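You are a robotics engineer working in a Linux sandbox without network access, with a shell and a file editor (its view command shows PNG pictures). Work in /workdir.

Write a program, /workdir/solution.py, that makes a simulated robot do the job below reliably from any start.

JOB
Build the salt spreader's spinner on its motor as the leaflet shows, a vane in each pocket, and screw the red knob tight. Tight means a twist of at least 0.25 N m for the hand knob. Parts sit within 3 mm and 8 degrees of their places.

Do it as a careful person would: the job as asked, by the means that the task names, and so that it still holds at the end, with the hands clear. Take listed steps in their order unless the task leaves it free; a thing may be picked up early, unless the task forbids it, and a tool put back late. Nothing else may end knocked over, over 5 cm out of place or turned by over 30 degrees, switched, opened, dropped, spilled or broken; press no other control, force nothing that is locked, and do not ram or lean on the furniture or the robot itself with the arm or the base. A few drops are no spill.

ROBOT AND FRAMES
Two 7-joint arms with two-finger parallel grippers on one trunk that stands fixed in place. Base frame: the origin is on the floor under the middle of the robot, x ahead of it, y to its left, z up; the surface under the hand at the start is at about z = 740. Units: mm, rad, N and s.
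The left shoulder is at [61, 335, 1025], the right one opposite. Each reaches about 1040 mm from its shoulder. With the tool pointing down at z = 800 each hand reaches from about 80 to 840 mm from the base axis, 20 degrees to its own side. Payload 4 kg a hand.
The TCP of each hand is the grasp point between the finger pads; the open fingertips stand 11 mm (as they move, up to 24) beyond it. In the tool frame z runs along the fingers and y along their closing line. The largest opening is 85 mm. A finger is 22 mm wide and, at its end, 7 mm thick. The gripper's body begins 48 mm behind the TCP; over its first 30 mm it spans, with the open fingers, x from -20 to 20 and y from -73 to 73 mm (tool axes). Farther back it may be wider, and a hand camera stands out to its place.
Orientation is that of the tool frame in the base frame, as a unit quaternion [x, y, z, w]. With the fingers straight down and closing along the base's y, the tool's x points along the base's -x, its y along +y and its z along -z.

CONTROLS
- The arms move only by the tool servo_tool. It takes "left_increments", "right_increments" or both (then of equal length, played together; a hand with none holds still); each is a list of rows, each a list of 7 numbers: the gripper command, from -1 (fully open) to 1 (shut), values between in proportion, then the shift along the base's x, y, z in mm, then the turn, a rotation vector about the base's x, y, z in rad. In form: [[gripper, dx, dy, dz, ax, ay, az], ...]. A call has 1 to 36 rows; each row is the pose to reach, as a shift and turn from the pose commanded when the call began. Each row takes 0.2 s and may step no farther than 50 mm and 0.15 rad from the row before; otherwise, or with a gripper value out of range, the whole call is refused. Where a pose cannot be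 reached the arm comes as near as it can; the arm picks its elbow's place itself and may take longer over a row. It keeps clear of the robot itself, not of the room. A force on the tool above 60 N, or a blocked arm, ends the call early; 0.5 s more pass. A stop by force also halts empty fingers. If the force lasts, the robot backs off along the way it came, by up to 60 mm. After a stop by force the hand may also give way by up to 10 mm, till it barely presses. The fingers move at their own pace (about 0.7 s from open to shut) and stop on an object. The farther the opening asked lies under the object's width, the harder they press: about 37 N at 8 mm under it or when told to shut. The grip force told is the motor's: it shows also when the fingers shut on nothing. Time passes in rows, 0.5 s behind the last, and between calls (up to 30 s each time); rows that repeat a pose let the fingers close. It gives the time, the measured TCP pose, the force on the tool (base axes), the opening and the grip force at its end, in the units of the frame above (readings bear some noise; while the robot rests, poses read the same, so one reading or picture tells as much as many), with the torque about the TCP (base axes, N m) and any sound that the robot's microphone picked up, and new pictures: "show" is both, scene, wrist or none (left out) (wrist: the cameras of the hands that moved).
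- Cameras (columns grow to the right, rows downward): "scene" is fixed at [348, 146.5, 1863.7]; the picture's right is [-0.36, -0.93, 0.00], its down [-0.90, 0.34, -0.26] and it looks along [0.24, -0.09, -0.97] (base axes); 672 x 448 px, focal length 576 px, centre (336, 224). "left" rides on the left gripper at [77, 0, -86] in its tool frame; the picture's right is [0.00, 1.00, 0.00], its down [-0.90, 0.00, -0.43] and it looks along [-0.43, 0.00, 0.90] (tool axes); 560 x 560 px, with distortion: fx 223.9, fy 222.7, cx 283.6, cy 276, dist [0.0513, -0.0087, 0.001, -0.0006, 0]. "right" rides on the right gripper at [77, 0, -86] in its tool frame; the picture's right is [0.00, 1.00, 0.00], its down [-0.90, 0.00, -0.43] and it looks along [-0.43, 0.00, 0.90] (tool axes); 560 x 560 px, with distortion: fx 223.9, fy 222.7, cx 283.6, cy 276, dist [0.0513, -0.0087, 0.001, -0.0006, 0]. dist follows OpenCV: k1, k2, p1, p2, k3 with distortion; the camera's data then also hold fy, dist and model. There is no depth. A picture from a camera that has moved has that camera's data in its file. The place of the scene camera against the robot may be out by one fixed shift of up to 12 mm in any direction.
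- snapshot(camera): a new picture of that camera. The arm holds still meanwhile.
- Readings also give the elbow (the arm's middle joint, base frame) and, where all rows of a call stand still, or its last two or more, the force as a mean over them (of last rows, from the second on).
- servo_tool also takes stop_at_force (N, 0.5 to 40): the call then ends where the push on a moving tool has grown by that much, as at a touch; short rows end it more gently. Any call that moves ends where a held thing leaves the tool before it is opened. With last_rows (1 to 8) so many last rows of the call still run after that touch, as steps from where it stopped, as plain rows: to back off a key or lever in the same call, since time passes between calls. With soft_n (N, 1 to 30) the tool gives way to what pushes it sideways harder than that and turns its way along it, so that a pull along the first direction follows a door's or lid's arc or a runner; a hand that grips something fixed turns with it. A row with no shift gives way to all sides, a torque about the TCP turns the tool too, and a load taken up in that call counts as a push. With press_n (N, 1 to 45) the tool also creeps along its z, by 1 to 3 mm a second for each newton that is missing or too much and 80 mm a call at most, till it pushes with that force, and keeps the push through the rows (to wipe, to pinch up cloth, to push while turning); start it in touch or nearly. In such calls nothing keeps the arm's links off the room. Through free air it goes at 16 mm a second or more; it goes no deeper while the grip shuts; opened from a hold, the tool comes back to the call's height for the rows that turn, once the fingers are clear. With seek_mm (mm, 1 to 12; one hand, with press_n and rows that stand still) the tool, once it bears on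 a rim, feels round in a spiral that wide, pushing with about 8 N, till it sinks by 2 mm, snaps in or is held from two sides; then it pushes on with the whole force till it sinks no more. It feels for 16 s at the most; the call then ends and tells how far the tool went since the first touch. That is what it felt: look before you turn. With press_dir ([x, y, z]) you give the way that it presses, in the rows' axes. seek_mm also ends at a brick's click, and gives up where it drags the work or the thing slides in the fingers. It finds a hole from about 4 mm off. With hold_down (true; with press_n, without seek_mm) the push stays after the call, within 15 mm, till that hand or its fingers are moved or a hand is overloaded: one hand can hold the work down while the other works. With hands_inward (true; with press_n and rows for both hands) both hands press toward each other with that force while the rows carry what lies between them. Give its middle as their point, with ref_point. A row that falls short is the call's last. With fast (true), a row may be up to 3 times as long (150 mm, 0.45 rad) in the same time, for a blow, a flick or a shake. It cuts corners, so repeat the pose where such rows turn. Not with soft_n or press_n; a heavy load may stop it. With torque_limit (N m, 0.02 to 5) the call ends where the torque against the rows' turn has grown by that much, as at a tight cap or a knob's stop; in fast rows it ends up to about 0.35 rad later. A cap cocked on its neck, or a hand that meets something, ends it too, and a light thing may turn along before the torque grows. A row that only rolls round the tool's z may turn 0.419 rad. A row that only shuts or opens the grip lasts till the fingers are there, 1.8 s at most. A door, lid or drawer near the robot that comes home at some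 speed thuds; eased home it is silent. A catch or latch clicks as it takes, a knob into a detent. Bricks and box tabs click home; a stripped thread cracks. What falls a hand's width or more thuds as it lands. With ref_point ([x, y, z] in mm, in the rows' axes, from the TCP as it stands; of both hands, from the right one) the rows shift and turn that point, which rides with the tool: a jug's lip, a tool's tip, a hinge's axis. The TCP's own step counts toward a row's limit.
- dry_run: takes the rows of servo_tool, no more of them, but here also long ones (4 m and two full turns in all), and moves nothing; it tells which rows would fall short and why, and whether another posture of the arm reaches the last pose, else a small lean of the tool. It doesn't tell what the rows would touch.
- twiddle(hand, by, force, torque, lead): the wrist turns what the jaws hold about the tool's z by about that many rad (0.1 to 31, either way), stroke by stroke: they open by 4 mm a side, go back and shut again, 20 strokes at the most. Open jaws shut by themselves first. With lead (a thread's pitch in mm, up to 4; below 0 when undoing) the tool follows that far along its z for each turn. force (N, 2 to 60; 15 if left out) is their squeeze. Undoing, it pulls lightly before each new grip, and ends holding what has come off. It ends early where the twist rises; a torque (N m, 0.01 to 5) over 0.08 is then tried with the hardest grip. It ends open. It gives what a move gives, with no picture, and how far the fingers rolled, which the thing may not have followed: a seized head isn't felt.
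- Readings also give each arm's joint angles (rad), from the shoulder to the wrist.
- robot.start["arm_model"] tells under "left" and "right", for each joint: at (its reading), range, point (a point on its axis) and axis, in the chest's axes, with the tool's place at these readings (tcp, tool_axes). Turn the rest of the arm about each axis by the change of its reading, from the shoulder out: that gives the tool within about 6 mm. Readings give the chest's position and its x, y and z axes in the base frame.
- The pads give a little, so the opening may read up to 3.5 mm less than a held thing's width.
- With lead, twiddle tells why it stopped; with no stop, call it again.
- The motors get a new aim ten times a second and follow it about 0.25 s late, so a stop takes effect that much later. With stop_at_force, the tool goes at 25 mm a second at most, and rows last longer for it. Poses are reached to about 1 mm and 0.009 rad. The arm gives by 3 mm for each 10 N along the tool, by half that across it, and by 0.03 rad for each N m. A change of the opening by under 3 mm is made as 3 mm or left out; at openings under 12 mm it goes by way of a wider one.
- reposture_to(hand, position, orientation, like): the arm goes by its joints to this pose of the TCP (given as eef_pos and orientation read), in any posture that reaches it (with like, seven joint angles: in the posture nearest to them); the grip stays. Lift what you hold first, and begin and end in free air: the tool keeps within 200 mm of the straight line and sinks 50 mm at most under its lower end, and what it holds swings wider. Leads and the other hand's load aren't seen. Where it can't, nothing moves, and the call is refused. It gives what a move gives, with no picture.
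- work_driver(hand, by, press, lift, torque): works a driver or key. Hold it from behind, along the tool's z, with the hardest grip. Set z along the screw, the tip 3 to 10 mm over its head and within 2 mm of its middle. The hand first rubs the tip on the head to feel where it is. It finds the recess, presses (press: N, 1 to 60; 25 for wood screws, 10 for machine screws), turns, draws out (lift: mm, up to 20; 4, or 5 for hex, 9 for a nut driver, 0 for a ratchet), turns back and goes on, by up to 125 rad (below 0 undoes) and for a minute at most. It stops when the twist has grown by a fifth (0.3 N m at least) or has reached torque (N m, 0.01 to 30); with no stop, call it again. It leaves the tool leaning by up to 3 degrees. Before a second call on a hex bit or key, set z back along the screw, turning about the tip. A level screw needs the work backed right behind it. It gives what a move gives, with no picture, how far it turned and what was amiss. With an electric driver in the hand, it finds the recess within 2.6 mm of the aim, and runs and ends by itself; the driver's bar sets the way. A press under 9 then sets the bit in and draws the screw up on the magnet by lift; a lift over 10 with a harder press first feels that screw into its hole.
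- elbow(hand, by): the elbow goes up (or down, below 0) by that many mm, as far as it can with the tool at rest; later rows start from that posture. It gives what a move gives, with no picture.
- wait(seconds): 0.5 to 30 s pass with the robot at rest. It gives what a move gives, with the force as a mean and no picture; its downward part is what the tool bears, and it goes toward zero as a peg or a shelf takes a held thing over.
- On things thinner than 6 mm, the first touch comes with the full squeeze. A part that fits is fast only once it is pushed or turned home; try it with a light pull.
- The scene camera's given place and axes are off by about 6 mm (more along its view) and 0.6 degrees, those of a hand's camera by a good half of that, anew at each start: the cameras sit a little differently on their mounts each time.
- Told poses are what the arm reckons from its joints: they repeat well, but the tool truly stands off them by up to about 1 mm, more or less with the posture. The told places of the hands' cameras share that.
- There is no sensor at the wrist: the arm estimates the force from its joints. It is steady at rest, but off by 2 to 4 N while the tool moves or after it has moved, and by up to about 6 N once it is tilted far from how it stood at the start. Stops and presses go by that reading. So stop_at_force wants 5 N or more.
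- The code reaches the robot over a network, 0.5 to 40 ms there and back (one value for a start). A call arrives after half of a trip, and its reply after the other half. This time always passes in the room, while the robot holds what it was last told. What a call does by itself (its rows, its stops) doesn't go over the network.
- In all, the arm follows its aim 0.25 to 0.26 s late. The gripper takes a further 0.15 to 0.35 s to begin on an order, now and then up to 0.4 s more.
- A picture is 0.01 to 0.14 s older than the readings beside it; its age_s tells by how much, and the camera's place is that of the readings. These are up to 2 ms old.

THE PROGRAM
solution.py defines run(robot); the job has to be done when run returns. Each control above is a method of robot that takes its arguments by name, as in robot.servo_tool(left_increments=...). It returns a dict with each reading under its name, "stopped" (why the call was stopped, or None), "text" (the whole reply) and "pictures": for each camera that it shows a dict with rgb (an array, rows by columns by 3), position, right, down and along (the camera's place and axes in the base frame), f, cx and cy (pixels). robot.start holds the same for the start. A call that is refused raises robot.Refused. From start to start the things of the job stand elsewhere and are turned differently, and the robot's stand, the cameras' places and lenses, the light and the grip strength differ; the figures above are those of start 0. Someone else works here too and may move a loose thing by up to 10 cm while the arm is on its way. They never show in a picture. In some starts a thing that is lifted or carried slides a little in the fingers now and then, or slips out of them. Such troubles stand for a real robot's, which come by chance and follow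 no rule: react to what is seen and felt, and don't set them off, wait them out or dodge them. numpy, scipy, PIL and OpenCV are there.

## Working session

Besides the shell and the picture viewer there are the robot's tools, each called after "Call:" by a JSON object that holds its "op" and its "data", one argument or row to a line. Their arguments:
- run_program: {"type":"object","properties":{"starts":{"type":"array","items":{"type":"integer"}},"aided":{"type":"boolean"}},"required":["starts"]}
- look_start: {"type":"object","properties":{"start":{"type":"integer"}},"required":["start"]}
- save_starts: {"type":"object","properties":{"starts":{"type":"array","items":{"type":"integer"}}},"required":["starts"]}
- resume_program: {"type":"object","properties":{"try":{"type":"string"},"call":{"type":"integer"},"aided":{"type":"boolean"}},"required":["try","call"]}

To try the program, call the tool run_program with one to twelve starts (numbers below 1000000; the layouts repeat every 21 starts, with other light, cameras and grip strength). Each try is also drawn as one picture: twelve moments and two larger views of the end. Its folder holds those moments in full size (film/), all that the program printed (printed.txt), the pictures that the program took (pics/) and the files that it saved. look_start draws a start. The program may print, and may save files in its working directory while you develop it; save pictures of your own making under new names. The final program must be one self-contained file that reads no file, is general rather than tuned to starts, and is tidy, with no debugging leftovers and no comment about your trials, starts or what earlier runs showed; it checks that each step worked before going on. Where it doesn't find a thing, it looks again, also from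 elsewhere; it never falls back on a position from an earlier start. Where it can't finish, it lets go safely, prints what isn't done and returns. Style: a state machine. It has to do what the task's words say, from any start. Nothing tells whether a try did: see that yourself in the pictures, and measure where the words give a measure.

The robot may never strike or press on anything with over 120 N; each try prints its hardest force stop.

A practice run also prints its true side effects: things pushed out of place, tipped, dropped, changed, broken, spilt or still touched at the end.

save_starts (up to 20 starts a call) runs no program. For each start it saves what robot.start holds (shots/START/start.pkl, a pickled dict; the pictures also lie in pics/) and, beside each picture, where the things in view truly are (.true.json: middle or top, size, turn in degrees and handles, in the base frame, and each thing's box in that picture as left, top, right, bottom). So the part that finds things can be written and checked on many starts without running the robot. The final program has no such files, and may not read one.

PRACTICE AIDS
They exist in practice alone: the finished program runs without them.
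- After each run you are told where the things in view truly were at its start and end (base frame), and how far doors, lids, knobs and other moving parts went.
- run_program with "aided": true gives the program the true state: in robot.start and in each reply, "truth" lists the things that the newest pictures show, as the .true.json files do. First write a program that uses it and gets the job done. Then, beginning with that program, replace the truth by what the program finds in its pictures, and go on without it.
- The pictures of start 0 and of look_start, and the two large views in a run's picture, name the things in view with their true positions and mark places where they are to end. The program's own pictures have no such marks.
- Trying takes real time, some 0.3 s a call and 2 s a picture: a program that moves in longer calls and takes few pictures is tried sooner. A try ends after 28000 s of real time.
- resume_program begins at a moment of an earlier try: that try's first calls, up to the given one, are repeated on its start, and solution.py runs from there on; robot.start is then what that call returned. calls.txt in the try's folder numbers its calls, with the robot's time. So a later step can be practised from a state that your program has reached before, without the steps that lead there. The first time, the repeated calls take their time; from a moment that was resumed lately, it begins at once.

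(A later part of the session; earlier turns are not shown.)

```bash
                      np.array([1.5, 1.5, 4, 0.01, 0.01, 0.1 if part.kind != "knob" else 1]), others, (4, 3, 2, 2, 1.5, 1.5))
        print("check", step.name, seen.pose.t - seat.t, seen.score, believable(view, seen, others, 0.2))
        self.bench.built.append(Thing(part.kind, seat))
        self.steps.pop(0)
        self.tries, self.failures = 0, []
        return State.CHOOSE

    # ------------------------------------------------------------ setbacks and the end

    def recover(self):
        if self.plan is None:
            return State.FINISH if self.bench.motor is None else State.SET_CAMERAS
        hand = self.plan.hand
        self.failures.append((hand.side, self.plan.pick.heading))
        if self.held is not None and self.still_held():
            return State.CARRY
        self.held = None
        hand.set_gap(self.plan.grip.width + SLACK)
        hand.move(hand.stance.at_least(self.plan.pick.t[2] + HOVER), pace=15)
        return State.CHOOSE

    def finish(self):
        for hand in self.hands:
            hand.go(*route(hand, PARKED[hand.side], hand_balls(hand.gap), self.bench.things()))
        return State.END


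def run(robot):
    Job(robot).run()
E
cat > dev/rec.py <<'E'


import pickle as _pk, time as _time
np.set_printoptions(precision=2,suppress=True,linewidth=200)
_n=[0]; _job=[None]; _t=[0.0]
_SHORT={'shaft seal':'seal','drive hub':'hub','spinner disc':'disc','spinner vane':'vane','clamp cone':'cone','salt agitator':'agitator','thrust washer':'washer','hand knob':'knob'}
def _rec(self):
    r=self.robot.snapshot(camera=self.side); p=dict(r['pictures'][self.side])
    v=View(p,self.pose.t,self.gap,self.mount); _n[0]+=1; v.n=_n[0]; J=_job[0]
    p.update(tcp=v.tool.t,R=v.tool.R,gap=v.gap,mount=self.mount,truth=r.get('truth'),side=self.side,state=J._state,
             things=[(t.kind,t.pose.t,t.pose.R,t.doubted) for t in J.bench.things()],held=None if J.held is None else (J.plan.part.kind,J.held.t,J.held.R),
             part=J.plan and (J.plan.part.kind,J.plan.part.pose.t,J.plan.part.pose.R))
    _pk.dump(p,open(f'v_{_n[0]:03d}.pkl','wb'))
    s=f'    look {v.n}'
    if J.plan and r.get('truth'):
        q=(self.pose@J.held) if J.held is not None else J.plan.part.pose
        T=[x for x in r['truth'] if _SHORT.get(x['name'])==J.plan.part.kind]
        if T:
            x=min(T,key=lambda x:flat_distance(x['centre'],q.t)); s+=f" true {x['centre']} yaw {x['yaw']} tilt {x['tilt']} | mine {q.out([0,0,J.plan.part.shape.height/2])} {np.degrees(q.yaw):.1f} tilt {np.degrees(q.tilt):.1f}"
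    print(s); return v
Hand.look=_rec
_send=Hand.send
def _s(self,poses,**o):
    st=_send(self,poses,**o); r=self._r
    t=[l for l in r['text'].split('\n') if not any(w in l for w in ('_eef','_orien','_ft_','_wrist','_finger','_grasp','_joint','_elbow','chest','allow a turn','mean force','time:','truth'))]
    print(f"    {self.side[0]} t={r['time']:.0f} n={len(poses)} {self.pose.t} h={self.heading:.2f} l={self.stance.lean:.2f} err={self.pose.t-poses[-1].t} F={np.array(r[self.side+'_ft_force'])} gap={self.gap} {o if o else ''} {' '.join(t)[:230]}")
    return st
Hand.send=_s
_read=Hand.read
def _r(self,reply): self._r=reply; return _read(self,reply)
Hand.read=_r
def _wrap(name):
    f=getattr(Job,name)
    def g(self):
        _job[0]=self; self._state=name; t0=_time.process_time(); print(f'{name.upper()} [{self.steps[0].name if self.steps else ""}]')
        try: return f(self)
        finally:
            if name=='choose' and self.plan: p=self.plan; print(f'  plan {p.hand.side} {p.part.kind} {p.part.pose.t} h={p.pick.heading:.2f} l={p.pick.lean} cost={p.cost:.1f} aside={p.aside and p.target.t}')
            if name in('set_cameras','survey'):
                for h in self.hands: print('  mount',h.side,h.mount[:3],np.degrees(h.mount[3:]),h.motor and (h.motor.t,np.degrees(h.motor.yaw).round(2)))
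                for t in self.bench.things(): print('  ',t.kind,t.pose.t,round(np.degrees(t.pose.yaw)),round(t.score,2),t.doubted)
            if _time.process_time()-t0>3: print(f'  cpu {_time.process_time()-t0:.1f}')
    setattr(Job,name,g)
for _x in State:
    if _x is not State.END: _wrap(_x.name.lower())
E
cat > mk.sh <<'E'
#!/bin/bash
cd /workdir; if [ "$1" = final ]; then cat src/[a-y]_*.py > solution.py; else cat src/[a-y]_*.py dev/rec.py "$@" > solution.py; fi; python -c "import ast;ast.parse(open('/workdir/solution.py').read())"
E
chmod +x mk.sh; ./mk.sh
cd dev; cat > tplan.py <<'E'
from lib import *
class FR:
    def __init__(s,n): s.start=pickle.load(open(f'/workdir/shots/{n}/start.pkl','rb'))
LEAF={0:(824,285,-2),1:(812,201,-4),2:(802,308,0),3:(805,143,-1),4:(810,261,1),5:(813,268,-1),6:(805,304,-2),7:(812,266,-1),8:(808,289,2),9:(800,178,-5),10:(804,207,3),11:(809,280,0),12:(806,201,4),13:(804,200,1),14:(802,271,-1),15:(802,127,4),16:(815,224,1),17:(816,264,-2),18:(802,190,2),19:(814,212,-1)}
def sim(s,verbose=True):
    J=Job(FR(s)); T=truth(s); J.bench.motor=T[-1]; J.bench.loose=T[:-1]; x,y,a=LEAF[s]; J.bench.leaflet=Thing('leaflet',upright(x,y,740,np.radians(a)))
    if len(T)!=12: print(s,'only',len(T))
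    def at(h,st): h.pose=st.pose; h.heading=st.heading
    for h in J.hands: h.motor=T[-1].pose; at(h,PARKED[h.side])
    out=[]; t0=time.time()
    while J.steps:
        if not J.bench.ready(J.step.kind): J.steps.pop(0); continue
        r=J.choose()
        if r is not State.APPROACH: out.append(f'FAIL {J.step.name}'); break
        p=J.plan; h=p.hand; h.gap=p.grip.width+SLACK
        w1=route(h,p.pick.raised(HOVER),hand_balls(h.gap),J.bench.things()); at(h,p.pick.raised(HOVER))
        J.bench.loose.remove(p.part); held=p.pick.pose.inverse()@p.part.pose
        rise=HOVER if p.aside else J.step.rise
        c,st=best_placing(h,p.part.kind,held,p.target,rise,J.bench.things(),p.aside)
        room=clearance([st.pose],hand_balls(h.gap),J.bench.things()); room0=clearance([p.pick.pose],hand_balls(h.gap),J.bench.things())
        w2=route(h,st.raised(rise),np.vstack([hand_balls(p.grip.width),load_balls(p.part.kind,held)]),J.bench.things()); at(h,st.raised(rise))
        p.part.pose=st.pose@held
        out.append(f'{p.part.kind[:4]}{"*" if p.aside else ""} {h.side[0]} {p.pick.heading:.1f}>{st.heading:.1f} l{p.pick.lean} c{p.cost:.0f} r{room0:.0f}/{room:.0f}')
        if p.aside: J.bench.loose.append(p.part)
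        else: J.bench.built.append(Thing(p.part.kind,p.target)); J.steps.pop(0)
    print(s,f'{time.time()-t0:.0f}s',' | '.join(out))
if __name__=='__main__':
  for s in (map(int,sys.argv[1:]) if sys.argv[1:] else range(20)): sim(s)
E
time python tplan.py
```

```text
0 1s seal r 1.0>0.0 l0.58 c1 r41/9 | hub r 1.8>0.6 l0.58 c0 r35/13 | vane* r 0.5>0.8 l0.3 c1 r7/44 | agit* r 1.4>2.4 l0.3 c3 r6/60 | disc l -1.0>-0.3 l0.47 c0 r60/13 | vane r 0.8>0.0 l0.2 c2 r44/5 | vane r 0.3>1.6 l0.2 c2 r39/5 | vane r 0.0>0.0 l0.2 c2 r60/5 | vane r -0.4>1.6 l0.2 c2 r34/5 | cone r 1.0>0.8 l0.4 c1 r49/7 | agit r 2.4>0.8 l0.5 c1 r60/12 | wash r 0.8>0.8 l0.5 c0 r46/8 | knob l -1.1>-0.8 l0.0 c4 r25/15Traceback (most recent call last):
  File "/workdir/dev/tplan.py", line 28, in <module>
    for s in (map(int,sys.argv[1:]) if sys.argv[1:] else range(20)): sim(s)
                                                                     ~~~^^^
  File "/workdir/dev/tplan.py", line 21, in sim
    w2=route(h,st.raised(rise),np.vstack([hand_balls(p.grip.width),load_balls(p.part.kind,held)]),J.bench.things()); at(h,st.raised(rise))
  File "/workdir/src/e_planning.py", line 115, in route
    raise Setback(f"no clear way for the {hand.side} hand")
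lib.Setback: no clear way for the right hand

real	0m1.619s
user	0m1.606s
sys	0m0.070s
```

```bash
cd /workdir; cat mk.sh; wc -l src/*.py dev/*.py; cat src/a_geometry.py
```

```text
#!/bin/bash
cd /workdir; if [ "$1" = final ]; then cat src/[a-y]_*.py > solution.py; else cat src/[a-y]_*.py dev/rec.py "$@" > solution.py; fi; python -c "import ast;ast.parse(open('/workdir/solution.py').read())"
   286 src/a_geometry.py
   305 src/b_vision.py
   140 src/c_finding.py
   141 src/d_hand.py
   229 src/e_planning.py
   365 src/f_job.py
    69 dev/base.py
    27 dev/cam.py
    75 dev/fitdims.py
     9 dev/kin.py
    25 dev/lib.py
    20 dev/m1.py
    12 dev/m2.py
    36 dev/m3.py
    96 dev/meas.py
    13 dev/mont.py
    50 dev/padfit.py
    45 dev/rec.py
    16 dev/t1.py
     4 dev/t2.py
    15 dev/t3.py
    31 dev/t4.py
     8 dev/t5.py
    21 dev/t6.py
    18 dev/t7.py
     7 dev/t8.py
    13 dev/t9.py
    26 dev/tfind.py
    28 dev/tplan.py
    68 dev/x1.py
  2198 total
"""Builds the salt spreader's spinner on its motor and screws the hand knob tight.

Order of the leaflet: shaft seal, drive hub, disc, four vanes, clamp cone, agitator,
thrust washer, hand knob. Things are found by fitting their outlines to the hand cameras'
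pictures. Units are mm, rad and N.
"""
import enum
import itertools

import cv2
import numpy as np
from scipy.spatial.transform import Rotation

PI = np.pi
UP = np.array([0.0, 0.0, 1.0])
TABLE_Z = 740.0


# ---------------------------------------------------------------- geometry

def rot(vector):
    return Rotation.from_rotvec(vector).as_matrix()


def rot_z(angle):
    return rot(UP * angle)


def rot_vector(matrix):
    return Rotation.from_matrix(matrix).as_rotvec()


def wrap(angle, period=2 * PI):
    return (angle + period / 2) % period - period / 2


def unit(v):
    return v / np.maximum(np.linalg.norm(v, axis=-1, keepdims=True), 1e-9)


def flat_distance(a, b):
    return float(np.hypot(a[0] - b[0], a[1] - b[1]))


class Pose:
    """A rigid placement: axes R (as columns) and origin t."""

    def __init__(self, t=(0, 0, 0), R=None):
        self.t = np.array(t, float)
        self.R = np.eye(3) if R is None else np.array(R, float)

    def __matmul__(self, other):
        return Pose(self.t + self.R @ other.t, self.R @ other.R)

    def inverse(self):
        return Pose(-self.R.T @ self.t, self.R.T)

    def out(self, points):
        return np.asarray(points) @ self.R.T + self.t

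    def into(self, points):
        return (np.asarray(points) - self.t) @ self.R

    def shifted(self, by):
        return Pose(self.t + by, self.R)

    @property
    def yaw(self):
        return float(np.arctan2(self.R[1, 0], self.R[0, 0]))

    @property
    def tilt(self):
        return float(np.arccos(np.clip(self.R[2, 2], -1, 1)))


def upright(x, y, z, yaw=0.0):
    return Pose((x, y, z), rot_z(yaw))


def tool_axes(heading, lean):
    """Fingers down, the camera's side toward heading, the fingers leaning that way by lean."""
    return rot_z(heading) @ rot([0, -lean, 0]) @ np.diag([1.0, -1.0, -1.0])


# ---------------------------------------------------------------- shapes

def drum(radius, z0, z1, top_radius=None):
    """Signed distance of an upright cylinder or truncated cone."""
    slope = 0.0 if top_radius is None else (top_radius - radius) / (z1 - z0)

    def distance(p):
        side = (np.hypot(p[..., 0], p[..., 1]) - radius - slope * (p[..., 2] - z0)) / np.hypot(1, slope)
        return combine(side, np.abs(p[..., 2] - (z0 + z1) / 2) - (z1 - z0) / 2)
    return distance


def block(half_x, half_y, z0, z1, x=0.0):
    """Signed distance of a box."""
    def distance(p):
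        side = combine(np.abs(p[..., 0] - x) - half_x, np.abs(p[..., 1]) - half_y)
        return combine(side, np.abs(p[..., 2] - (z0 + z1) / 2) - (z1 - z0) / 2)
    return distance


def combine(a, b):
    return np.minimum(np.maximum(a, b), 0) + np.hypot(np.maximum(a, 0), np.maximum(b, 0))


def ring(radius, z, lobes=0.0):
    """Edge samples (point and tangent) of a level circle, with six lobes if asked."""
    count = int(np.clip(2 * PI * radius / 2.2, 10, 120))
    angle = (np.arange(count) + 0.5) * 2 * PI / count

    def at(a):
        r = radius + lobes * np.cos(6 * a)
        return np.c_[r * np.cos(a), r * np.sin(a), np.full(count, z)]
    return np.c_[at(angle), unit(at(angle + 1e-3) - at(angle))]


def line(a, b, spacing=2.2):
    a, b = np.array(a, float), np.array(b, float)
    count = max(int(np.linalg.norm(b - a) / spacing) - 1, 1)
    share = (np.arange(count) + 1) / (count + 1)
    return np.c_[a + share[:, None] * (b - a), np.tile(unit(b - a), (count, 1))]


def frame(half_x, half_y, z, x=0.0, spacing=2.2):
    corners = [(x + sx * half_x, sy * half_y, z) for sx, sy in ((1, 1), (-1, 1), (-1, -1), (1, -1))]
    return np.vstack([line(corners[i - 1], corners[i], spacing) for i in range(4)])


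def posts(half_x, half_y, z0, z1, spacing=2.2):
    return np.vstack([line((sx * half_x, sy * half_y, z0), (sx * half_x, sy * half_y, z1), spacing)
                      for sx in (-1, 1) for sy in (-1, 1)])


def four_times(edges):
    return np.vstack([np.c_[edges[:, :3] @ R.T, edges[:, 3:] @ R.T]
                      for R in (rot_z(i * PI / 2) for i in range(4))])


class Shape:
    """A thing's solid form and the edges by which it is seen. Its origin is the middle of its foot."""

    def __init__(self, solids, edges, radius, height, holes=(), flanks=(), period=None):
        self.solids, self.holes, self.flanks = solids, holes, flanks
        self.edges = np.vstack(edges)
        self.radius, self.height = radius, height
        self.period = period        # the turn after which it looks the same; None if round
        across = np.linspace(-radius, radius, 19)
        grid = np.array(list(itertools.product(across, across, np.linspace(0.15, 0.8, 3) * height)))
        self.core = grid[self.inside(grid, 1.0)]

    def distance(self, points):
        return np.min([solid(points) for solid in self.solids], axis=0)

    def inside(self, points, depth=0.15):
        within = self.distance(points) < -depth
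        for hole in self.holes:
            within &= hole(points) > depth
        return within

    def hit(self, points, directions):
        """Whether rays that leave these points pass through the thing."""
        far = np.hypot(2 * self.radius, self.height)
        steps = 0.6 + far * np.linspace(0, 1, 36) ** 2
        return self.inside(points[:, None] + directions[:, None] * steps[None, :, None]).any(axis=1)

    def seen_from(self, eye):
        """The edge samples that show from there, and which of them lie on the outline."""
        edges = [self.edges]
        bearing = np.arctan2(eye[1], eye[0])
        for r0, z0, r1, z1 in self.flanks:
            share = (r0 + (r1 - r0) * (eye[2] - z0) / (z1 - z0)) / max(np.hypot(eye[0], eye[1]), 1e-6)
            if abs(share) < 1:
                for a in (bearing + np.arccos(share), bearing - np.arccos(share)):
                    c, s = np.cos(a), np.sin(a)
                    edges.append(line((r0 * c, r0 * s, z0), (r1 * c, r1 * s, z1), 3.0))
        edges = np.vstack(edges)
        toward = unit(eye - edges[:, :3])
        shown = ~self.hit(edges[:, :3], toward)
        return edges[shown], ~self.hit(edges[shown, :3], -toward[shown])


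def on_card(across, up):
    """A point of the leaflet's face, which leans back by 30 degrees."""
    return np.array([0.5 * up, across, 0.866 * up])


def card_stand(points):
    """Signed distance of the leaflet with the room behind it."""
    x, y, z = np.moveaxis(points, -1, 0)
    return combine(np.maximum.reduce([0.5 * z - 0.866 * x, x - 193, z - 265]), np.abs(y) - 210)


def card_edges():
    """The leaflet's border, the lines between its drawings and the round drawing of the spinner from above."""
    rules = [((-210, up), (210, up)) for up in (0, 96, 185)] + [((y, 0), (y, 200)) for y in (-210, 210)]
    rules += [((-51, 8), (-51, 96)), ((101, 8), (101, 185)), ((0, 96), (0, 185)), ((-101, 96), (-101, 185))]
    circle = [ROUND_DRAWING + 31 * on_card(np.cos(a), np.sin(a)) for a in np.linspace(0, 2 * PI, 41)]
    return [line(on_card(*a), on_card(*b), 9.0) for a, b in rules] + list(map(line, circle, circle[1:]))


ROUND_DRAWING = on_card(-126.5, 43)
SHAFT_TOP, STUD_TOP = 143.0, 158.0
DISC_FACE, POCKET_DEPTH, POCKET_MIDDLE = 9.0, 4.0, 55.9

SHAPES = {
    "seal": Shape([drum(21, 0, 10)], [ring(21, 10), ring(21, 0), ring(10.7, 10), ring(10.7, 0)],
                  21, 10, holes=[drum(10.7, -1, 11)]),
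    "washer": Shape([drum(17, 0, 8)], [ring(17, 8), ring(10.5, 8)], 17, 8, holes=[drum(10.5, -1, 9)]),
    "hub": Shape([drum(26, 0, 20)], [ring(26, 20), frame(7.25, 7.25, 20, spacing=1.6)],
                 26, 20, holes=[block(7.25, 7.25, -1, 21)], period=PI / 2),
    "agitator": Shape([drum(16, 0, 18), block(29.5, 2.5, 6.5, 11.5), block(2.5, 29.5, 6.5, 11.5)],
                      [ring(16, 18), frame(7.25, 7.25, 18, spacing=1.6)],
                      29.5, 18, holes=[block(7.25, 7.25, -1, 19)], period=PI / 2),
    "cone": Shape([drum(29, 0, 15.5), drum(29, 15.5, 34, 16)],
                  [ring(29, 0), ring(29, 15.5), ring(16, 34), ring(10.3, 34)],
                  29, 34, holes=[drum(10.3, -1, 35)], flanks=[(29, 0, 29, 15.5), (29, 15.5, 16, 34)]),
    "vane": Shape([block(34.5, 6.8, 0, 4), block(23.7, 5.7, 0, 28)],
                  [frame(34.5, 6.8, 0), frame(34.5, 6.8, 4), frame(23.7, 5.7, 28), posts(23.7, 5.7, 4, 28)],
                  35, 28, period=PI),
    "knob": Shape([drum(14.4, 0, 19), drum(18.8, 18, 28), drum(18.8, 28, 31, 16.1)],
                  [ring(14.4, 0), ring(19.8, 18, 0.95), ring(19.8, 28, 0.95), ring(17.1, 31, 0.95)],
                  21, 31, flanks=[(14.4, 0, 14.4, 18)], period=PI / 3),
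    "disc": Shape([drum(99.5, 0, DISC_FACE), drum(17.8, 0, 24)],
                  [ring(99.5, DISC_FACE), ring(99.5, 0), ring(17.8, 24), frame(7.35, 7.35, 24),
                   four_times(frame(35, 7.5, DISC_FACE, POCKET_MIDDLE, 3.5))],
                  99.5, 24, holes=[block(7.35, 7.35, -1, 25)], period=PI / 2),
    "motor": Shape([block(49.5, 59.6, 0, 4), drum(40.8, 0, 35.5), drum(40.8, 35.5, 42, 20), drum(20, 0, 45),
                    block(7, 7, 0, 138), drum(4, 0, STUD_TOP), block(45, 20, 6, 50, x=75)],
                   [frame(49.5, 59.6, 4, spacing=4), ring(40.8, 4), ring(40.8, 35.5),
                    posts(7, 7, 45, 137, 4), frame(7, 7, 138, spacing=1.6)],
                   120, STUD_TOP, flanks=[(40.8, 4, 40.8, 35.5)], period=2 * PI),
    "leaflet": Shape([card_stand], card_edges(), 285, 265, period=2 * PI),
}


# ---------------------------------------------------------------- the hand's form

PAD_HALF, PAD_LENGTH, PAD_THICK = 11.0, 37.5, 7.0


def fingertip(gap):
    """How far the fingertips stand beyond the TCP; they swing on links as they close."""
    return 11.0 + 55.5 * (np.sqrt(1 - ((gap / 2 - 5.5) / 57) ** 2) - 0.76)


def pad_edges(gap):
    """The edges of both open finger pads as the hand's own camera sees them, in the tool frame."""
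    tip, near, far = fingertip(gap) - 3.25, 10.0, -9.1
    edges = []
    for side in (-1, 1):
        inner, outer = side * (gap / 2 - 0.7), side * (gap / 2 + 7.5)
        edges += [line((near, inner + side, tip), (near, outer, tip), 1.0),
                  line((near, inner, tip), (far, inner, tip)),
                  line((far, inner, tip), (far, inner, tip - 30)),
                  line((near, outer, tip), (near, outer, tip - 33)),
                  line((near, inner + 1.5 * side, tip - 34.6), (near, outer, tip - 34.6), 1.4)]
    return np.vstack(edges)


def in_hand_body(points, gap, margin=0.0):
    """Whether points in the tool frame lie in the fingers, their links or the gripper's body."""
    x, y = np.abs(points[..., 0]) - margin, np.abs(points[..., 1]) - gap / 2
    back = fingertip(gap) - points[..., 2] + margin
    pads = (x < PAD_HALF) & (y > -margin) & (y < PAD_THICK + margin) & (back > 0)
    stems = (x < 8) & (y > 0) & (y < 14 + margin) & (back > 5)
    links = (x < 20) & (back > 37) & (y > -margin - 0.8 * (back - 37) * gap / 85) & (y < 60)
    body = (x < 38) & (points[..., 2] < -78 + margin) | (x < 20) & (points[..., 2] < -48 + margin)
    return pads | stems | links | body & (y < 75)


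def hand_balls(gap):
    """Balls (x, y, z, radius) in the tool frame that together cover the hand and the wrist."""
    tip, half = fingertip(gap), gap / 2
    finger = [(x, half + y, tip - back, 0) for x in (-11, -4, 4, 11) for y in (0, PAD_THICK) for back in (0, 7, 15, 24, 34)]
    finger += [(0, half + 7, tip - back, 7) for back in (14, 22, 30)]
    for x in (-11, 11):
        finger += [(x, half + y, tip - back, 8) for y, back in ((9, 44), (17, 47), (24, 52))]
        finger += [(x, half + 24 + share * (36 - half), tip - 52 - share * (tip + 28), 8) for share in (0.33, 0.67, 1)]
        finger += [(x, half + 7 + share * (6 - half), tip - 44 - share * (tip + 33), 8) for share in (0.33, 0.67)]
    body = [(0, y, -76, 20) for y in (-20, 0, 20)] + [(0, 0, z, 40) for z in (-110, -140)]
    body += [(0, 0, z, 48) for z in (-180, -225, -270, -310)]
    cameras = [(82, y, -98, 19) for y in (-8, 8)] + [(55, 0, -118, 14)] + [(55, y, -165, 24) for y in (-28, 0, 28)]
    return np.array(finger + [(x, -y, z, r) for x, y, z, r in finger] + body + cameras, float)
```

```bash
cd /workdir; cat src/b_vision.py src/c_finding.py
```

```text
# ---------------------------------------------------------------- pictures

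CAMERA = Pose((76.75, 0, -86.13), np.array([[0, 1, 0], [-0.9028, 0, -0.43], [-0.43, 0, 0.9028]]).T)


class View:
    """One picture of a hand's camera, with the tool's pose and the fingers' gap beside it."""

    def __init__(self, picture, tcp, gap, mount):
        self.rgb = picture["rgb"]
        self.image = cv2.GaussianBlur(self.rgb.astype(np.float32), (0, 0), 0.7)
        axes = np.array([picture["right"], picture["down"], picture["along"]]).T
        self.tool = Pose(tcp, Rotation.from_matrix(axes @ CAMERA.R.T).as_matrix())
        self.told = self.tool @ CAMERA
        self.focal = np.array([picture["f"], picture.get("fy", picture["f"])])
        self.centre = np.array([picture["cx"], picture["cy"]])
        self.lens = np.array(picture.get("dist", np.zeros(5)), float)
        self.gap = gap
        self.camera = self.told
        self.set_mount(mount)
        self._tensor = None
        pixels = self.image[::4, ::4].reshape(-1, 3)
        plain = (pixels.max(axis=1) < 1.45 * pixels.min(axis=1)) & (pixels.min(axis=1) > 65)
        self.white = np.median(pixels[plain], axis=0) if plain.sum() > 100 else np.full(3, 150.0)

    def set_mount(self, mount):
        """Corrects the told camera by a shift and a turn in its own axes."""
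        self.camera = self.told @ Pose(mount[:3], rot(mount[3:]))

    def project(self, points):
        q = self.camera.into(points)
        depth = np.maximum(q[..., 2], 1.0)
        x, y = np.clip(q[..., 0] / depth, -1.6, 1.6), np.clip(q[..., 1] / depth, -1.6, 1.6)
        k1, k2, p1, p2, k3 = self.lens
        r = x * x + y * y
        gain = 1 + r * (k1 + r * (k2 + r * k3))
        return self.centre + self.focal * np.stack([x * gain + 2 * p1 * x * y + p2 * (r + 2 * x * x),
                                                    y * gain + 2 * p2 * x * y + p1 * (r + 2 * y * y)], -1)

    def on_level(self, pixels, z):
        """Where the rays through these pixels come down to that height."""
        matrix = np.array([[self.focal[0], 0, self.centre[0]], [0, self.focal[1], self.centre[1]], [0, 0, 1]])
        flat = cv2.undistortPoints(np.asarray(pixels, float).reshape(-1, 1, 2), matrix, self.lens)[:, 0]
        rays = np.c_[flat, np.ones(len(flat))] @ self.camera.R.T
        return self.camera.t + rays * ((z - self.camera.t[2]) / np.minimum(rays[:, 2], -1e-3))[:, None]

    def jacobian(self, points):
        """Pixels per mm of each point's shift, as (point, base axis, picture axis)."""
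        here = self.project(points)
        return np.stack([self.project(points + 0.01 * axis) - here for axis in np.eye(3)], 1) / 0.01

    def colours(self, pixels):
        grid = np.asarray(pixels, np.float32).reshape(-1, pixels.shape[-2], 2)
        values = cv2.remap(self.image, grid[..., 0], grid[..., 1], cv2.INTER_CUBIC, borderMode=cv2.BORDER_REPLICATE)
        return values.reshape(*pixels.shape[:-1], 3)

    def framed(self, points, border=6):
        pixels = self.project(points)
        return ((pixels > border) & (pixels < np.array(self.rgb.shape[1::-1]) - border)).all(axis=-1)

    def behind_hand(self, points):
        share = np.linspace(0, 0.85, 70)[None, :, None]
        eye, ends = self.tool.into(self.camera.t), self.tool.into(points)
        ends = eye + unit(ends - eye) * np.minimum(np.linalg.norm(ends - eye, axis=1), 150)[:, None]
        return in_hand_body(ends[:, None] * (1 - share) + eye * share, self.gap, 1.5).any(axis=1)

    def edge_strength(self, pixels, normals):
        """How much more the colour changes across than along the given edge directions."""
        if self._tensor is None:
            gx = cv2.Sobel(self.image, cv2.CV_32F, 1, 0) / 8
            gy = cv2.Sobel(self.image, cv2.CV_32F, 0, 1) / 8
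            self._tensor = cv2.GaussianBlur(np.dstack([(gx * gx).sum(2), (gx * gy).sum(2), (gy * gy).sum(2)]),
                                            (0, 0), 0.6)
        grid = pixels.astype(np.float32).reshape(-1, pixels.shape[-2], 2)
        s = cv2.remap(self._tensor, grid[..., 0], grid[..., 1], cv2.INTER_LINEAR).reshape(*pixels.shape[:-1], 3)
        a, b = normals[..., 0], normals[..., 1]
        across = np.maximum(s[..., 0] * a * a + 2 * s[..., 1] * a * b + s[..., 2] * b * b, 0)
        along = np.maximum(s[..., 0] + s[..., 2] - across, 0)
        return np.maximum(np.sqrt(across) - 1.5 * np.sqrt(along), 0)

    def nearest_edges(self, pixels, normals, reach):
        """For each pixel, the offset along its normal to the likeliest edge, and that edge's contrast."""
        offsets = np.arange(-reach - 1, reach + 1.01, 0.25)
        tangents = normals[:, ::-1] * [1, -1]
        across = pixels[:, None] + normals[:, None] * offsets[None, :, None]
        profile = np.mean([self.colours(across + k * tangents[:, None]) for k in (-1, 0, 1)], axis=0)
        slope = np.linalg.norm(profile[:, 4:] - profile[:, :-4], axis=2)
        offsets = offsets[3:-3]
        before, peak, after = slope[:, :-2], slope[:, 1:-1], slope[:, 2:]
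        merit = np.where((peak >= after) & (peak > before), peak * np.exp(-0.85 * (offsets / reach) ** 2), 0)
        row, best = np.arange(len(pixels)), merit.argmax(axis=1)
        a, b, c = before[row, best], peak[row, best], after[row, best]
        found = merit[row, best] > 0
        fine = 0.125 * (a - c) / np.minimum(a - 2 * b + c, -1e-6)
        return np.where(found, offsets[best] + fine, reach), np.where(found, b, 0)


class Thing:
    """A shape at a pose."""

    def __init__(self, kind, pose):
        self.kind, self.pose, self.shape = kind, pose, SHAPES[kind]
        self.score = 0.0            # the share of its edges that its last picture showed
        self.seen_from = np.inf     # how far away the camera was then
        self.doubted = False        # whether a later picture missed it


class Outline:
    """Edge samples of a thing (in its own frame) that a view can show."""

    def __init__(self, view, edges):
        self.view, self.edges = view, edges

    @classmethod
    def of(cls, view, thing, others=()):
        edges, outer = thing.shape.seen_from(thing.pose.into(view.camera.t))
        points = thing.pose.out(edges[:, :3])
        keep = view.framed(points) & ~view.behind_hand(points)
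        toward = unit(view.camera.t - points)
        for other in others:
            if other is not thing:
                keep &= ~hides(other, points, toward)
        # An inner edge that runs close beside another one can't be told from it.
        pixels, normals = cls(view, edges).drawn(thing.pose)
        apart = pixels[None] - pixels[:, None]
        across = np.abs(np.einsum("ijk,ik->ij", apart, normals))
        close = (np.linalg.norm(apart, axis=2) < 2.0 + 1.1 * view.focal[0] / np.linalg.norm(view.camera.t - thing.pose.t))
        beside = close & (across > 0.35) & (np.abs(normals @ normals.T) > 0.9)
        beside &= np.linalg.norm(edges[None, :, :3] - edges[:, None, :3], axis=2) > 2.6
        keep &= outer | ~beside.any(axis=1)
        keep &= np.abs((toward * (edges[:, 3:] @ thing.pose.R.T)).sum(axis=1)) < 0.97
        return cls(view, edges[keep])

    def drawn(self, pose):
        points = pose.out(self.edges[:, :3])
        pixels = self.view.project(points)
        tangents = unit(self.view.project(points + 0.05 * self.edges[:, 3:] @ pose.R.T) - pixels)
        return pixels, tangents[:, ::-1] * [1, -1]

    def measure(self, pose, reach):
        """Offsets to the picture's edges, their weights, and how a shift and turn of the thing changes them."""
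        pixels, normals = self.drawn(pose)
        points = pose.out(self.edges[:, :3])
        offsets, contrast = self.view.nearest_edges(pixels, normals, reach)
        weights = np.clip((contrast - 2.5) / 12, 0, 1)
        slope = np.einsum("ijk,ik->ij", self.view.jacobian(points), normals)
        return offsets, weights, slope, points

    def support(self, pose):
        """The share of the samples at which the picture has an edge."""
        if len(self.edges) < 8:
            return 0.0
        pixels, normals = self.drawn(pose)
        offsets, contrast = self.view.nearest_edges(pixels, normals, 2.0)
        aligned = self.view.edge_strength(pixels + normals * offsets[:, None], normals) > 0.8
        return float(np.mean((np.abs(offsets) < 1.0) & (contrast > 3.0) & aligned))


def hides(thing, points, toward):
    """Whether the thing stands on the rays that leave the points."""
    middle = thing.pose.out([0, 0, thing.shape.height / 2])
    bound = np.hypot(thing.shape.radius, thing.shape.height / 2)
    along = ((middle - points) * toward).sum(axis=1)
    near = (np.linalg.norm(points + along[:, None] * toward - middle, axis=1) < bound) & (along > -bound)
    hidden = np.zeros(len(points), bool)
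    if near.any():
        steps = np.maximum(along[near, None] + np.arange(-bound, bound, 2.0)[None], 2.0)
        samples = points[near, None] + toward[near, None] * steps[..., None]
        hidden[near] = thing.shape.inside(thing.pose.into(samples), 0.1).any(axis=1)
    return hidden


EDGE_NOISE = 0.5        # pixels
ON_TABLE = np.array([30, 30, 1.0, 1e-4, 1e-4, 1.0])


def robust(offsets, weights, reach):
    return weights / (1 + (offsets / max(reach / 3, 0.45)) ** 2) / EDGE_NOISE ** 2


def refine(view, thing, spread, others=(), reaches=(3, 2, 2, 1.5, 1.5), axes=np.eye(3)):
    """Moves the thing onto the picture's edges. spread is how far it may shift and turn in the given axes."""
    total = np.zeros(6)
    outline = None
    for index, reach in enumerate(reaches):
        if index % 3 == 0:
            outline = Outline.of(view, thing, others)
        if len(outline.edges) < 12:
            thing.score = 0.0
            return thing
        offsets, weights, slope, points = outline.measure(thing.pose, reach)
        middle = thing.pose.out([0, 0, thing.shape.height / 2])
        J = np.c_[slope @ axes, np.cross(points - middle, slope) @ axes]
        if thing.shape.period is None:
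            J[:, 3:] -= np.outer(J[:, 3:] @ axes.T @ thing.pose.R[:, 2], axes.T @ thing.pose.R[:, 2])
        step = np.zeros(6)
        for _ in range(3):
            w = robust(offsets - J @ step, weights, reach)
            step = np.linalg.solve(J.T @ (J * w[:, None]) + np.diag(spread ** -2.0),
                                   J.T @ (w * offsets) - total / spread ** 2)
        total += step
        turn = rot(axes @ step[3:])
        thing.pose = Pose(middle + axes @ step[:3] + turn @ (thing.pose.t - middle), turn @ thing.pose.R)
    thing.score = outline.support(thing.pose)
    return thing


def sweep(outline, pose, span, stride=1.0):
    """The best merit, and the pose that has it, when the outline slides on its level by up to span mm."""
    view = outline.view
    pixels, normals = outline.drawn(pose)
    rates = view.jacobian(pose.out(outline.edges[:, :3]))[:, :2]
    step = max(stride / np.median(np.linalg.norm(rates, axis=2).max(axis=1)), span / 16)
    grid = np.arange(-np.ceil(span / step), np.ceil(span / step) + 1) * step
    shifts = np.array(list(itertools.product(grid, grid)))
    strength = view.edge_strength(pixels[None] + np.einsum("sa,nap->snp", shifts, rates), normals[None])
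    merit = (strength / (strength + 4.0)).mean(axis=1)
    return merit.max(), pose.shifted([*shifts[merit.argmax()], 0])


def place_roughly(view, thing, span, yaws=(0.0,), others=()):
    """Slides the thing by up to span mm, and turns it by one of the yaws, to where its edges fit best."""
    fits = [(0.0, thing.pose)]
    for yaw in yaws:
        trial = Thing(thing.kind, Pose(thing.pose.t, rot_z(yaw) @ thing.pose.R))
        outline = Outline.of(view, trial, others)
        if len(outline.edges) >= 12:
            fits.append(sweep(outline, trial.pose, span))
    thing.pose = max(fits, key=lambda fit: fit[0])[1]
    return thing


MOUNT_SPREAD = np.array([4, 4, 7, 0.007, 0.007, 0.007])
ARM_SPREAD = np.array([0.35, 0.35, 0.35, 0.0008, 0.0008, 0.0008])


def calibrate(mount, views, sightings=(), reaches=(3, 2, 2, 1.5, 1.5)):
    """Fits the camera's mount to its own finger pads and to things seen from several sides.

    sightings are (view, thing) pairs; the things' poses are refined as well.
    """
    things = list({id(thing): thing for _, thing in sightings}.values())
    first_thing = 6 + 6 * len(views)
    spread = np.concatenate([MOUNT_SPREAD] + [ARM_SPREAD] * len(views) + [ON_TABLE] * len(things))
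    x = np.concatenate([mount, np.zeros(len(spread) - 6)])
    starts = [thing.pose for thing in things]

    def posed(thing, view):
        i, j = things.index(thing), 6 + 6 * views.index(view)
        d = x[first_thing + 6 * i:][:6]
        pose = Pose(starts[i].t + d[:3], rot(d[3:]) @ starts[i].R)
        arm_error = rot(x[j + 3:j + 6])
        return pose, Pose(view.tool.t + x[j:j + 3] + arm_error @ (pose.t - view.tool.t), arm_error @ pose.R)

    for reach in reaches:
        rows, offsets, weights = [], [], []
        for view, thing in [(view, None) for view in views] + list(sightings):
            view.set_mount(x[:6])
            if thing is None:
                pose, outline = view.tool, Outline(view, pad_edges(view.gap))
            else:
                thing.pose, pose = posed(thing, view)
                outline = Outline.of(view, thing, things)
            if len(outline.edges) < 12:
                continue
            offset, weight, slope, points = outline.measure(pose, reach)
            J = np.zeros((len(offset), len(x)))
            J[:, :3] = -slope @ view.told.R
            J[:, 3:6] = -np.cross(points - view.camera.t, slope) @ view.told.R
            if thing is None:
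                weight = weight / len(views)
            else:
                i, j = first_thing + 6 * things.index(thing), 6 + 6 * views.index(view)
                J[:, j:j + 6] = np.c_[slope, np.cross(points - view.tool.t, slope)]
                J[:, i:i + 6] = np.c_[slope, np.cross(points - pose.t, slope)]
                weight = weight * min(1.0, 60 / len(offset))
            rows.append(J), offsets.append(offset), weights.append(weight)
        J, offsets, weights = np.vstack(rows), np.concatenate(offsets), np.concatenate(weights)
        step = np.zeros(len(x))
        for _ in range(3):
            w = robust(offsets - J @ step, weights, reach)
            step = np.linalg.solve(J.T @ (J * w[:, None]) + np.diag(spread ** -2.0),
                                   J.T @ (w * offsets) - x / spread ** 2)
        x += step
    for view in views:
        view.set_mount(x[:6])
    for view, thing in sightings:
        thing.pose = posed(thing, view)[0]
    calibrate.last = x, np.median(np.abs(offsets - J @ step)) * 1.48
    return x[:6]


def mount_from_pads(view):
    """A first estimate of the camera's mount, from where the finger pads show."""
    outline = Outline(view, pad_edges(view.gap))
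    view.set_mount(np.zeros(6))
    pixels, normals = outline.drawn(view.tool)
    rates = np.einsum("nap,ab->nbp", view.jacobian(view.tool.out(outline.edges[:, :3])), -view.told.R)
    shifts = np.array(list(itertools.product(np.arange(-9, 9.1, 0.75), np.arange(-9, 9.1, 0.75),
                                             np.arange(-15, 15.1, 1.5))))
    strength = view.edge_strength(pixels[None] + np.einsum("sa,nap->snp", shifts, rates), normals[None])
    best = shifts[(strength / (strength + 10.0)).mean(axis=1).argmax()]
    return calibrate(np.r_[best, 0, 0, 0], [view])


# ---------------------------------------------------------------- finding things

BENCH_X, BENCH_Y, CELL = (280.0, 1000.0), (-620.0, 620.0), 2.0

# The height and the radii of the circles by which each round thing is noticed.
CIRCLES = {"motor": (35.5, 40.8), "disc": (9, 99.5), "hub": (20, 26, 8), "seal": (10, 21, 10.7), "knob": (28, 19.8),
           "cone": (15, 28), "washer": (8, 17, 10.5), "agitator": (18, 16, 8)}


def has_colour(kind, colours):
    """Which of these colours, given as shares of the table's, can belong to that kind of thing."""
    red, green, blue = np.moveaxis(colours, -1, 0)
    bright = colours.max(axis=-1)
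    grey = bright < 1.3 * colours.min(axis=-1) + 0.05
    return {"vane": grey & (bright < 0.5),
            "motor": grey & (bright < 0.75),
            "agitator": grey & (bright > 0.25),
            "washer": grey & (bright > 0.55),
            "hub": grey & (bright > 0.45),
            "cone": blue > 1.35 * green + 0.03,
            "seal": (red > 1.5 * green + 0.03) & (green < 1.6 * blue + 0.03),
            "knob": (red > 1.6 * green + 0.03) & (green < 1.6 * blue + 0.03),
            "disc": (red > 1.3 * green + 0.03) & (green > 1.5 * blue)}[kind]


def shown_share(view, thing, others):
    """The share of the thing that nothing hides in this view."""
    points = thing.pose.out(thing.shape.core[::1 + len(thing.shape.core) // 80])
    shown = view.framed(points) & ~view.behind_hand(points)
    for other in others:
        if other is not thing:
            shown &= ~hides(other, points, unit(view.camera.t - points))
    return shown.mean(), points[shown]


def believable(view, thing, others=(), least_shown=0.6):
    """Whether both the edges and the colour in the picture bear out the fitted thing."""
    share, points = shown_share(view, thing, others)
    if share < least_shown or thing.score < (0.58 if thing.kind in ("vane", "agitator") else 0.7):
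        return False
    colours = view.colours(view.project(points)) / view.white
    top_middle = thing.pose.out([[0, 0, 0.7 * thing.shape.height]])
    middle = view.colours(view.project(top_middle))[0] / view.white
    if thing.kind in ("seal", "knob") and has_colour("seal", middle) != (thing.kind == "knob"):
        return False
    return has_colour(thing.kind, colours).mean() > 0.6


def circle_seeds(view, kind, level, count=4):
    """The places on this level at which the picture, seen in plan, best shows the thing's circle."""
    height, radius = CIRCLES[kind][:2]
    xs, ys = np.arange(*BENCH_X, CELL), np.arange(*BENCH_Y, CELL)
    points = np.dstack([*np.meshgrid(xs, ys), np.full((len(ys), len(xs)), level + height)])
    plan = view.colours(view.project(points))
    gx, gy = cv2.Sobel(plan, cv2.CV_32F, 1, 0) / 8, cv2.Sobel(plan, cv2.CV_32F, 0, 1) / 8
    doubled = np.dstack([(gx * gx - gy * gy).sum(2), (2 * gx * gy).sum(2)])
    doubled *= (view.framed(points) / ((gx * gx + gy * gy).sum(2) + 30.0))[..., None]
    reach = int(radius / CELL) + 3
    dx, dy = np.meshgrid(*[np.arange(-reach, reach + 1) * CELL] * 2)

    def band(middle):
        weights = np.exp(-0.5 * ((np.hypot(dx, dy) - middle) / 1.3) ** 2)
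        return weights / weights.sum()

    bands, angle = np.mean([band(r) for r in CIRCLES[kind][1:]], axis=0), 2 * np.arctan2(dy, dx)
    merit = sum(cv2.filter2D(doubled[..., i], -1, bands * wave(angle)) for i, wave in enumerate((np.cos, np.sin)))
    merit *= cv2.filter2D(has_colour(kind, plan / view.white).astype(np.float32), -1, band(radius - 4)) > 0.55
    peaks = np.argwhere((merit > 0.3) & (merit == cv2.dilate(merit, np.ones((11, 11)))))
    peaks = sorted(peaks, key=lambda peak: -merit[tuple(peak)])[:count]
    return [(xs[column], ys[row]) for row, column in peaks]


def patches(view, kind, height, areas):
    """The middle and the long direction, at that height, of each patch with the thing's colour."""
    mask = has_colour(kind, view.image / view.white).astype(np.uint8)
    count, labels, stats, _ = cv2.connectedComponentsWithStats(cv2.morphologyEx(mask, cv2.MORPH_OPEN, np.ones((2, 2))))
    for label in range(1, count):
        if not 25 < stats[label, cv2.CC_STAT_AREA] < 20000:
            continue
        points = view.on_level(np.argwhere(labels == label)[:, ::-1], height)
        if not on_bench(points.mean(axis=0)):
            continue
        spreads, axes = np.linalg.eigh(np.cov(points[:, :2].T))
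        if areas[0] < 12 * np.sqrt(abs(spreads.prod())) < areas[1]:
            yield points.mean(axis=0), np.arctan2(axes[1, 1], axes[0, 1])


def on_bench(point):
    return BENCH_X[0] < point[0] < BENCH_X[1] and BENCH_Y[0] < point[1] < BENCH_Y[1]


def find(view, kind, others=(), level=TABLE_Z):
    """The upright things of that kind that the picture shows on this level, apart from the known others."""
    shape = SHAPES[kind]
    if kind == "vane":
        seeds = [(*middle[:2], yaw + np.linspace(-0.36, 0.36, 7), 9)
                 for middle, yaw in patches(view, kind, level + 14, (400, 4500))]
    else:
        yaws = np.arange(0, shape.period, 0.09 if kind == "disc" else 0.17) if shape.period else [0.0]
        seeds = [(x, y, yaws, 3) for x, y in circle_seeds(view, kind, level, 1 if kind in ("disc", "motor") else 4)]
    found = []
    for x, y, yaws, span in seeds:
        thing = Thing(kind, upright(x, y, level))
        if not any(overlaps(thing, other) for other in (*others, *found)):
            refine(view, place_roughly(view, thing, span, yaws, others), ON_TABLE, others)
            if believable(view, thing, others) and (kind != "motor" or face_motor(view, thing)):
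                found.append(thing)
    return found


def overlaps(thing, other):
    middle = thing.pose.out([[0, 0, thing.shape.height / 2]])
    return other.shape.distance(other.pose.into(middle))[0] < 4


def face_motor(view, motor):
    """Turns the motor so that its can lies where the picture shows one. False if it shows none."""
    can = np.c_[np.linspace(60, 110, 12), np.zeros(12), np.full(12, 35.0)]
    poses = [Pose(motor.pose.t, rot_z(turn) @ motor.pose.R) for turn in (0, PI)]
    dark = [has_colour("vane", view.colours(view.project(pose.out(can))) / view.white).mean() for pose in poses]
    motor.pose = poses[int(np.argmax(dark))]
    return max(dark) > 0.7 > min(dark)


def find_leaflet(view):
    """The leaflet, noticed by its round drawing of the spinner, or None."""
    found = []
    for middle, _ in patches(view, "disc", TABLE_Z + ROUND_DRAWING[2], (150, 9000)):
        best = (0.0, None)
        for yaw in np.arange(-0.5, 0.51, 0.04):
            pose = Pose(middle - rot_z(yaw) @ ROUND_DRAWING, rot_z(yaw))
            best = max(best, sweep(Outline(view, SHAPES["leaflet"].edges), pose, 24, 1.5), key=lambda fit: fit[0])
        found.append(best)
    merit, pose = max(found, key=lambda fit: fit[0], default=(0.0, None))
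    if pose is None:
        return None
    leaflet = refine(view, Thing("leaflet", pose), ON_TABLE, reaches=(4, 3, 3, 2, 2))
    return leaflet if leaflet.score > 0.73 else None
```

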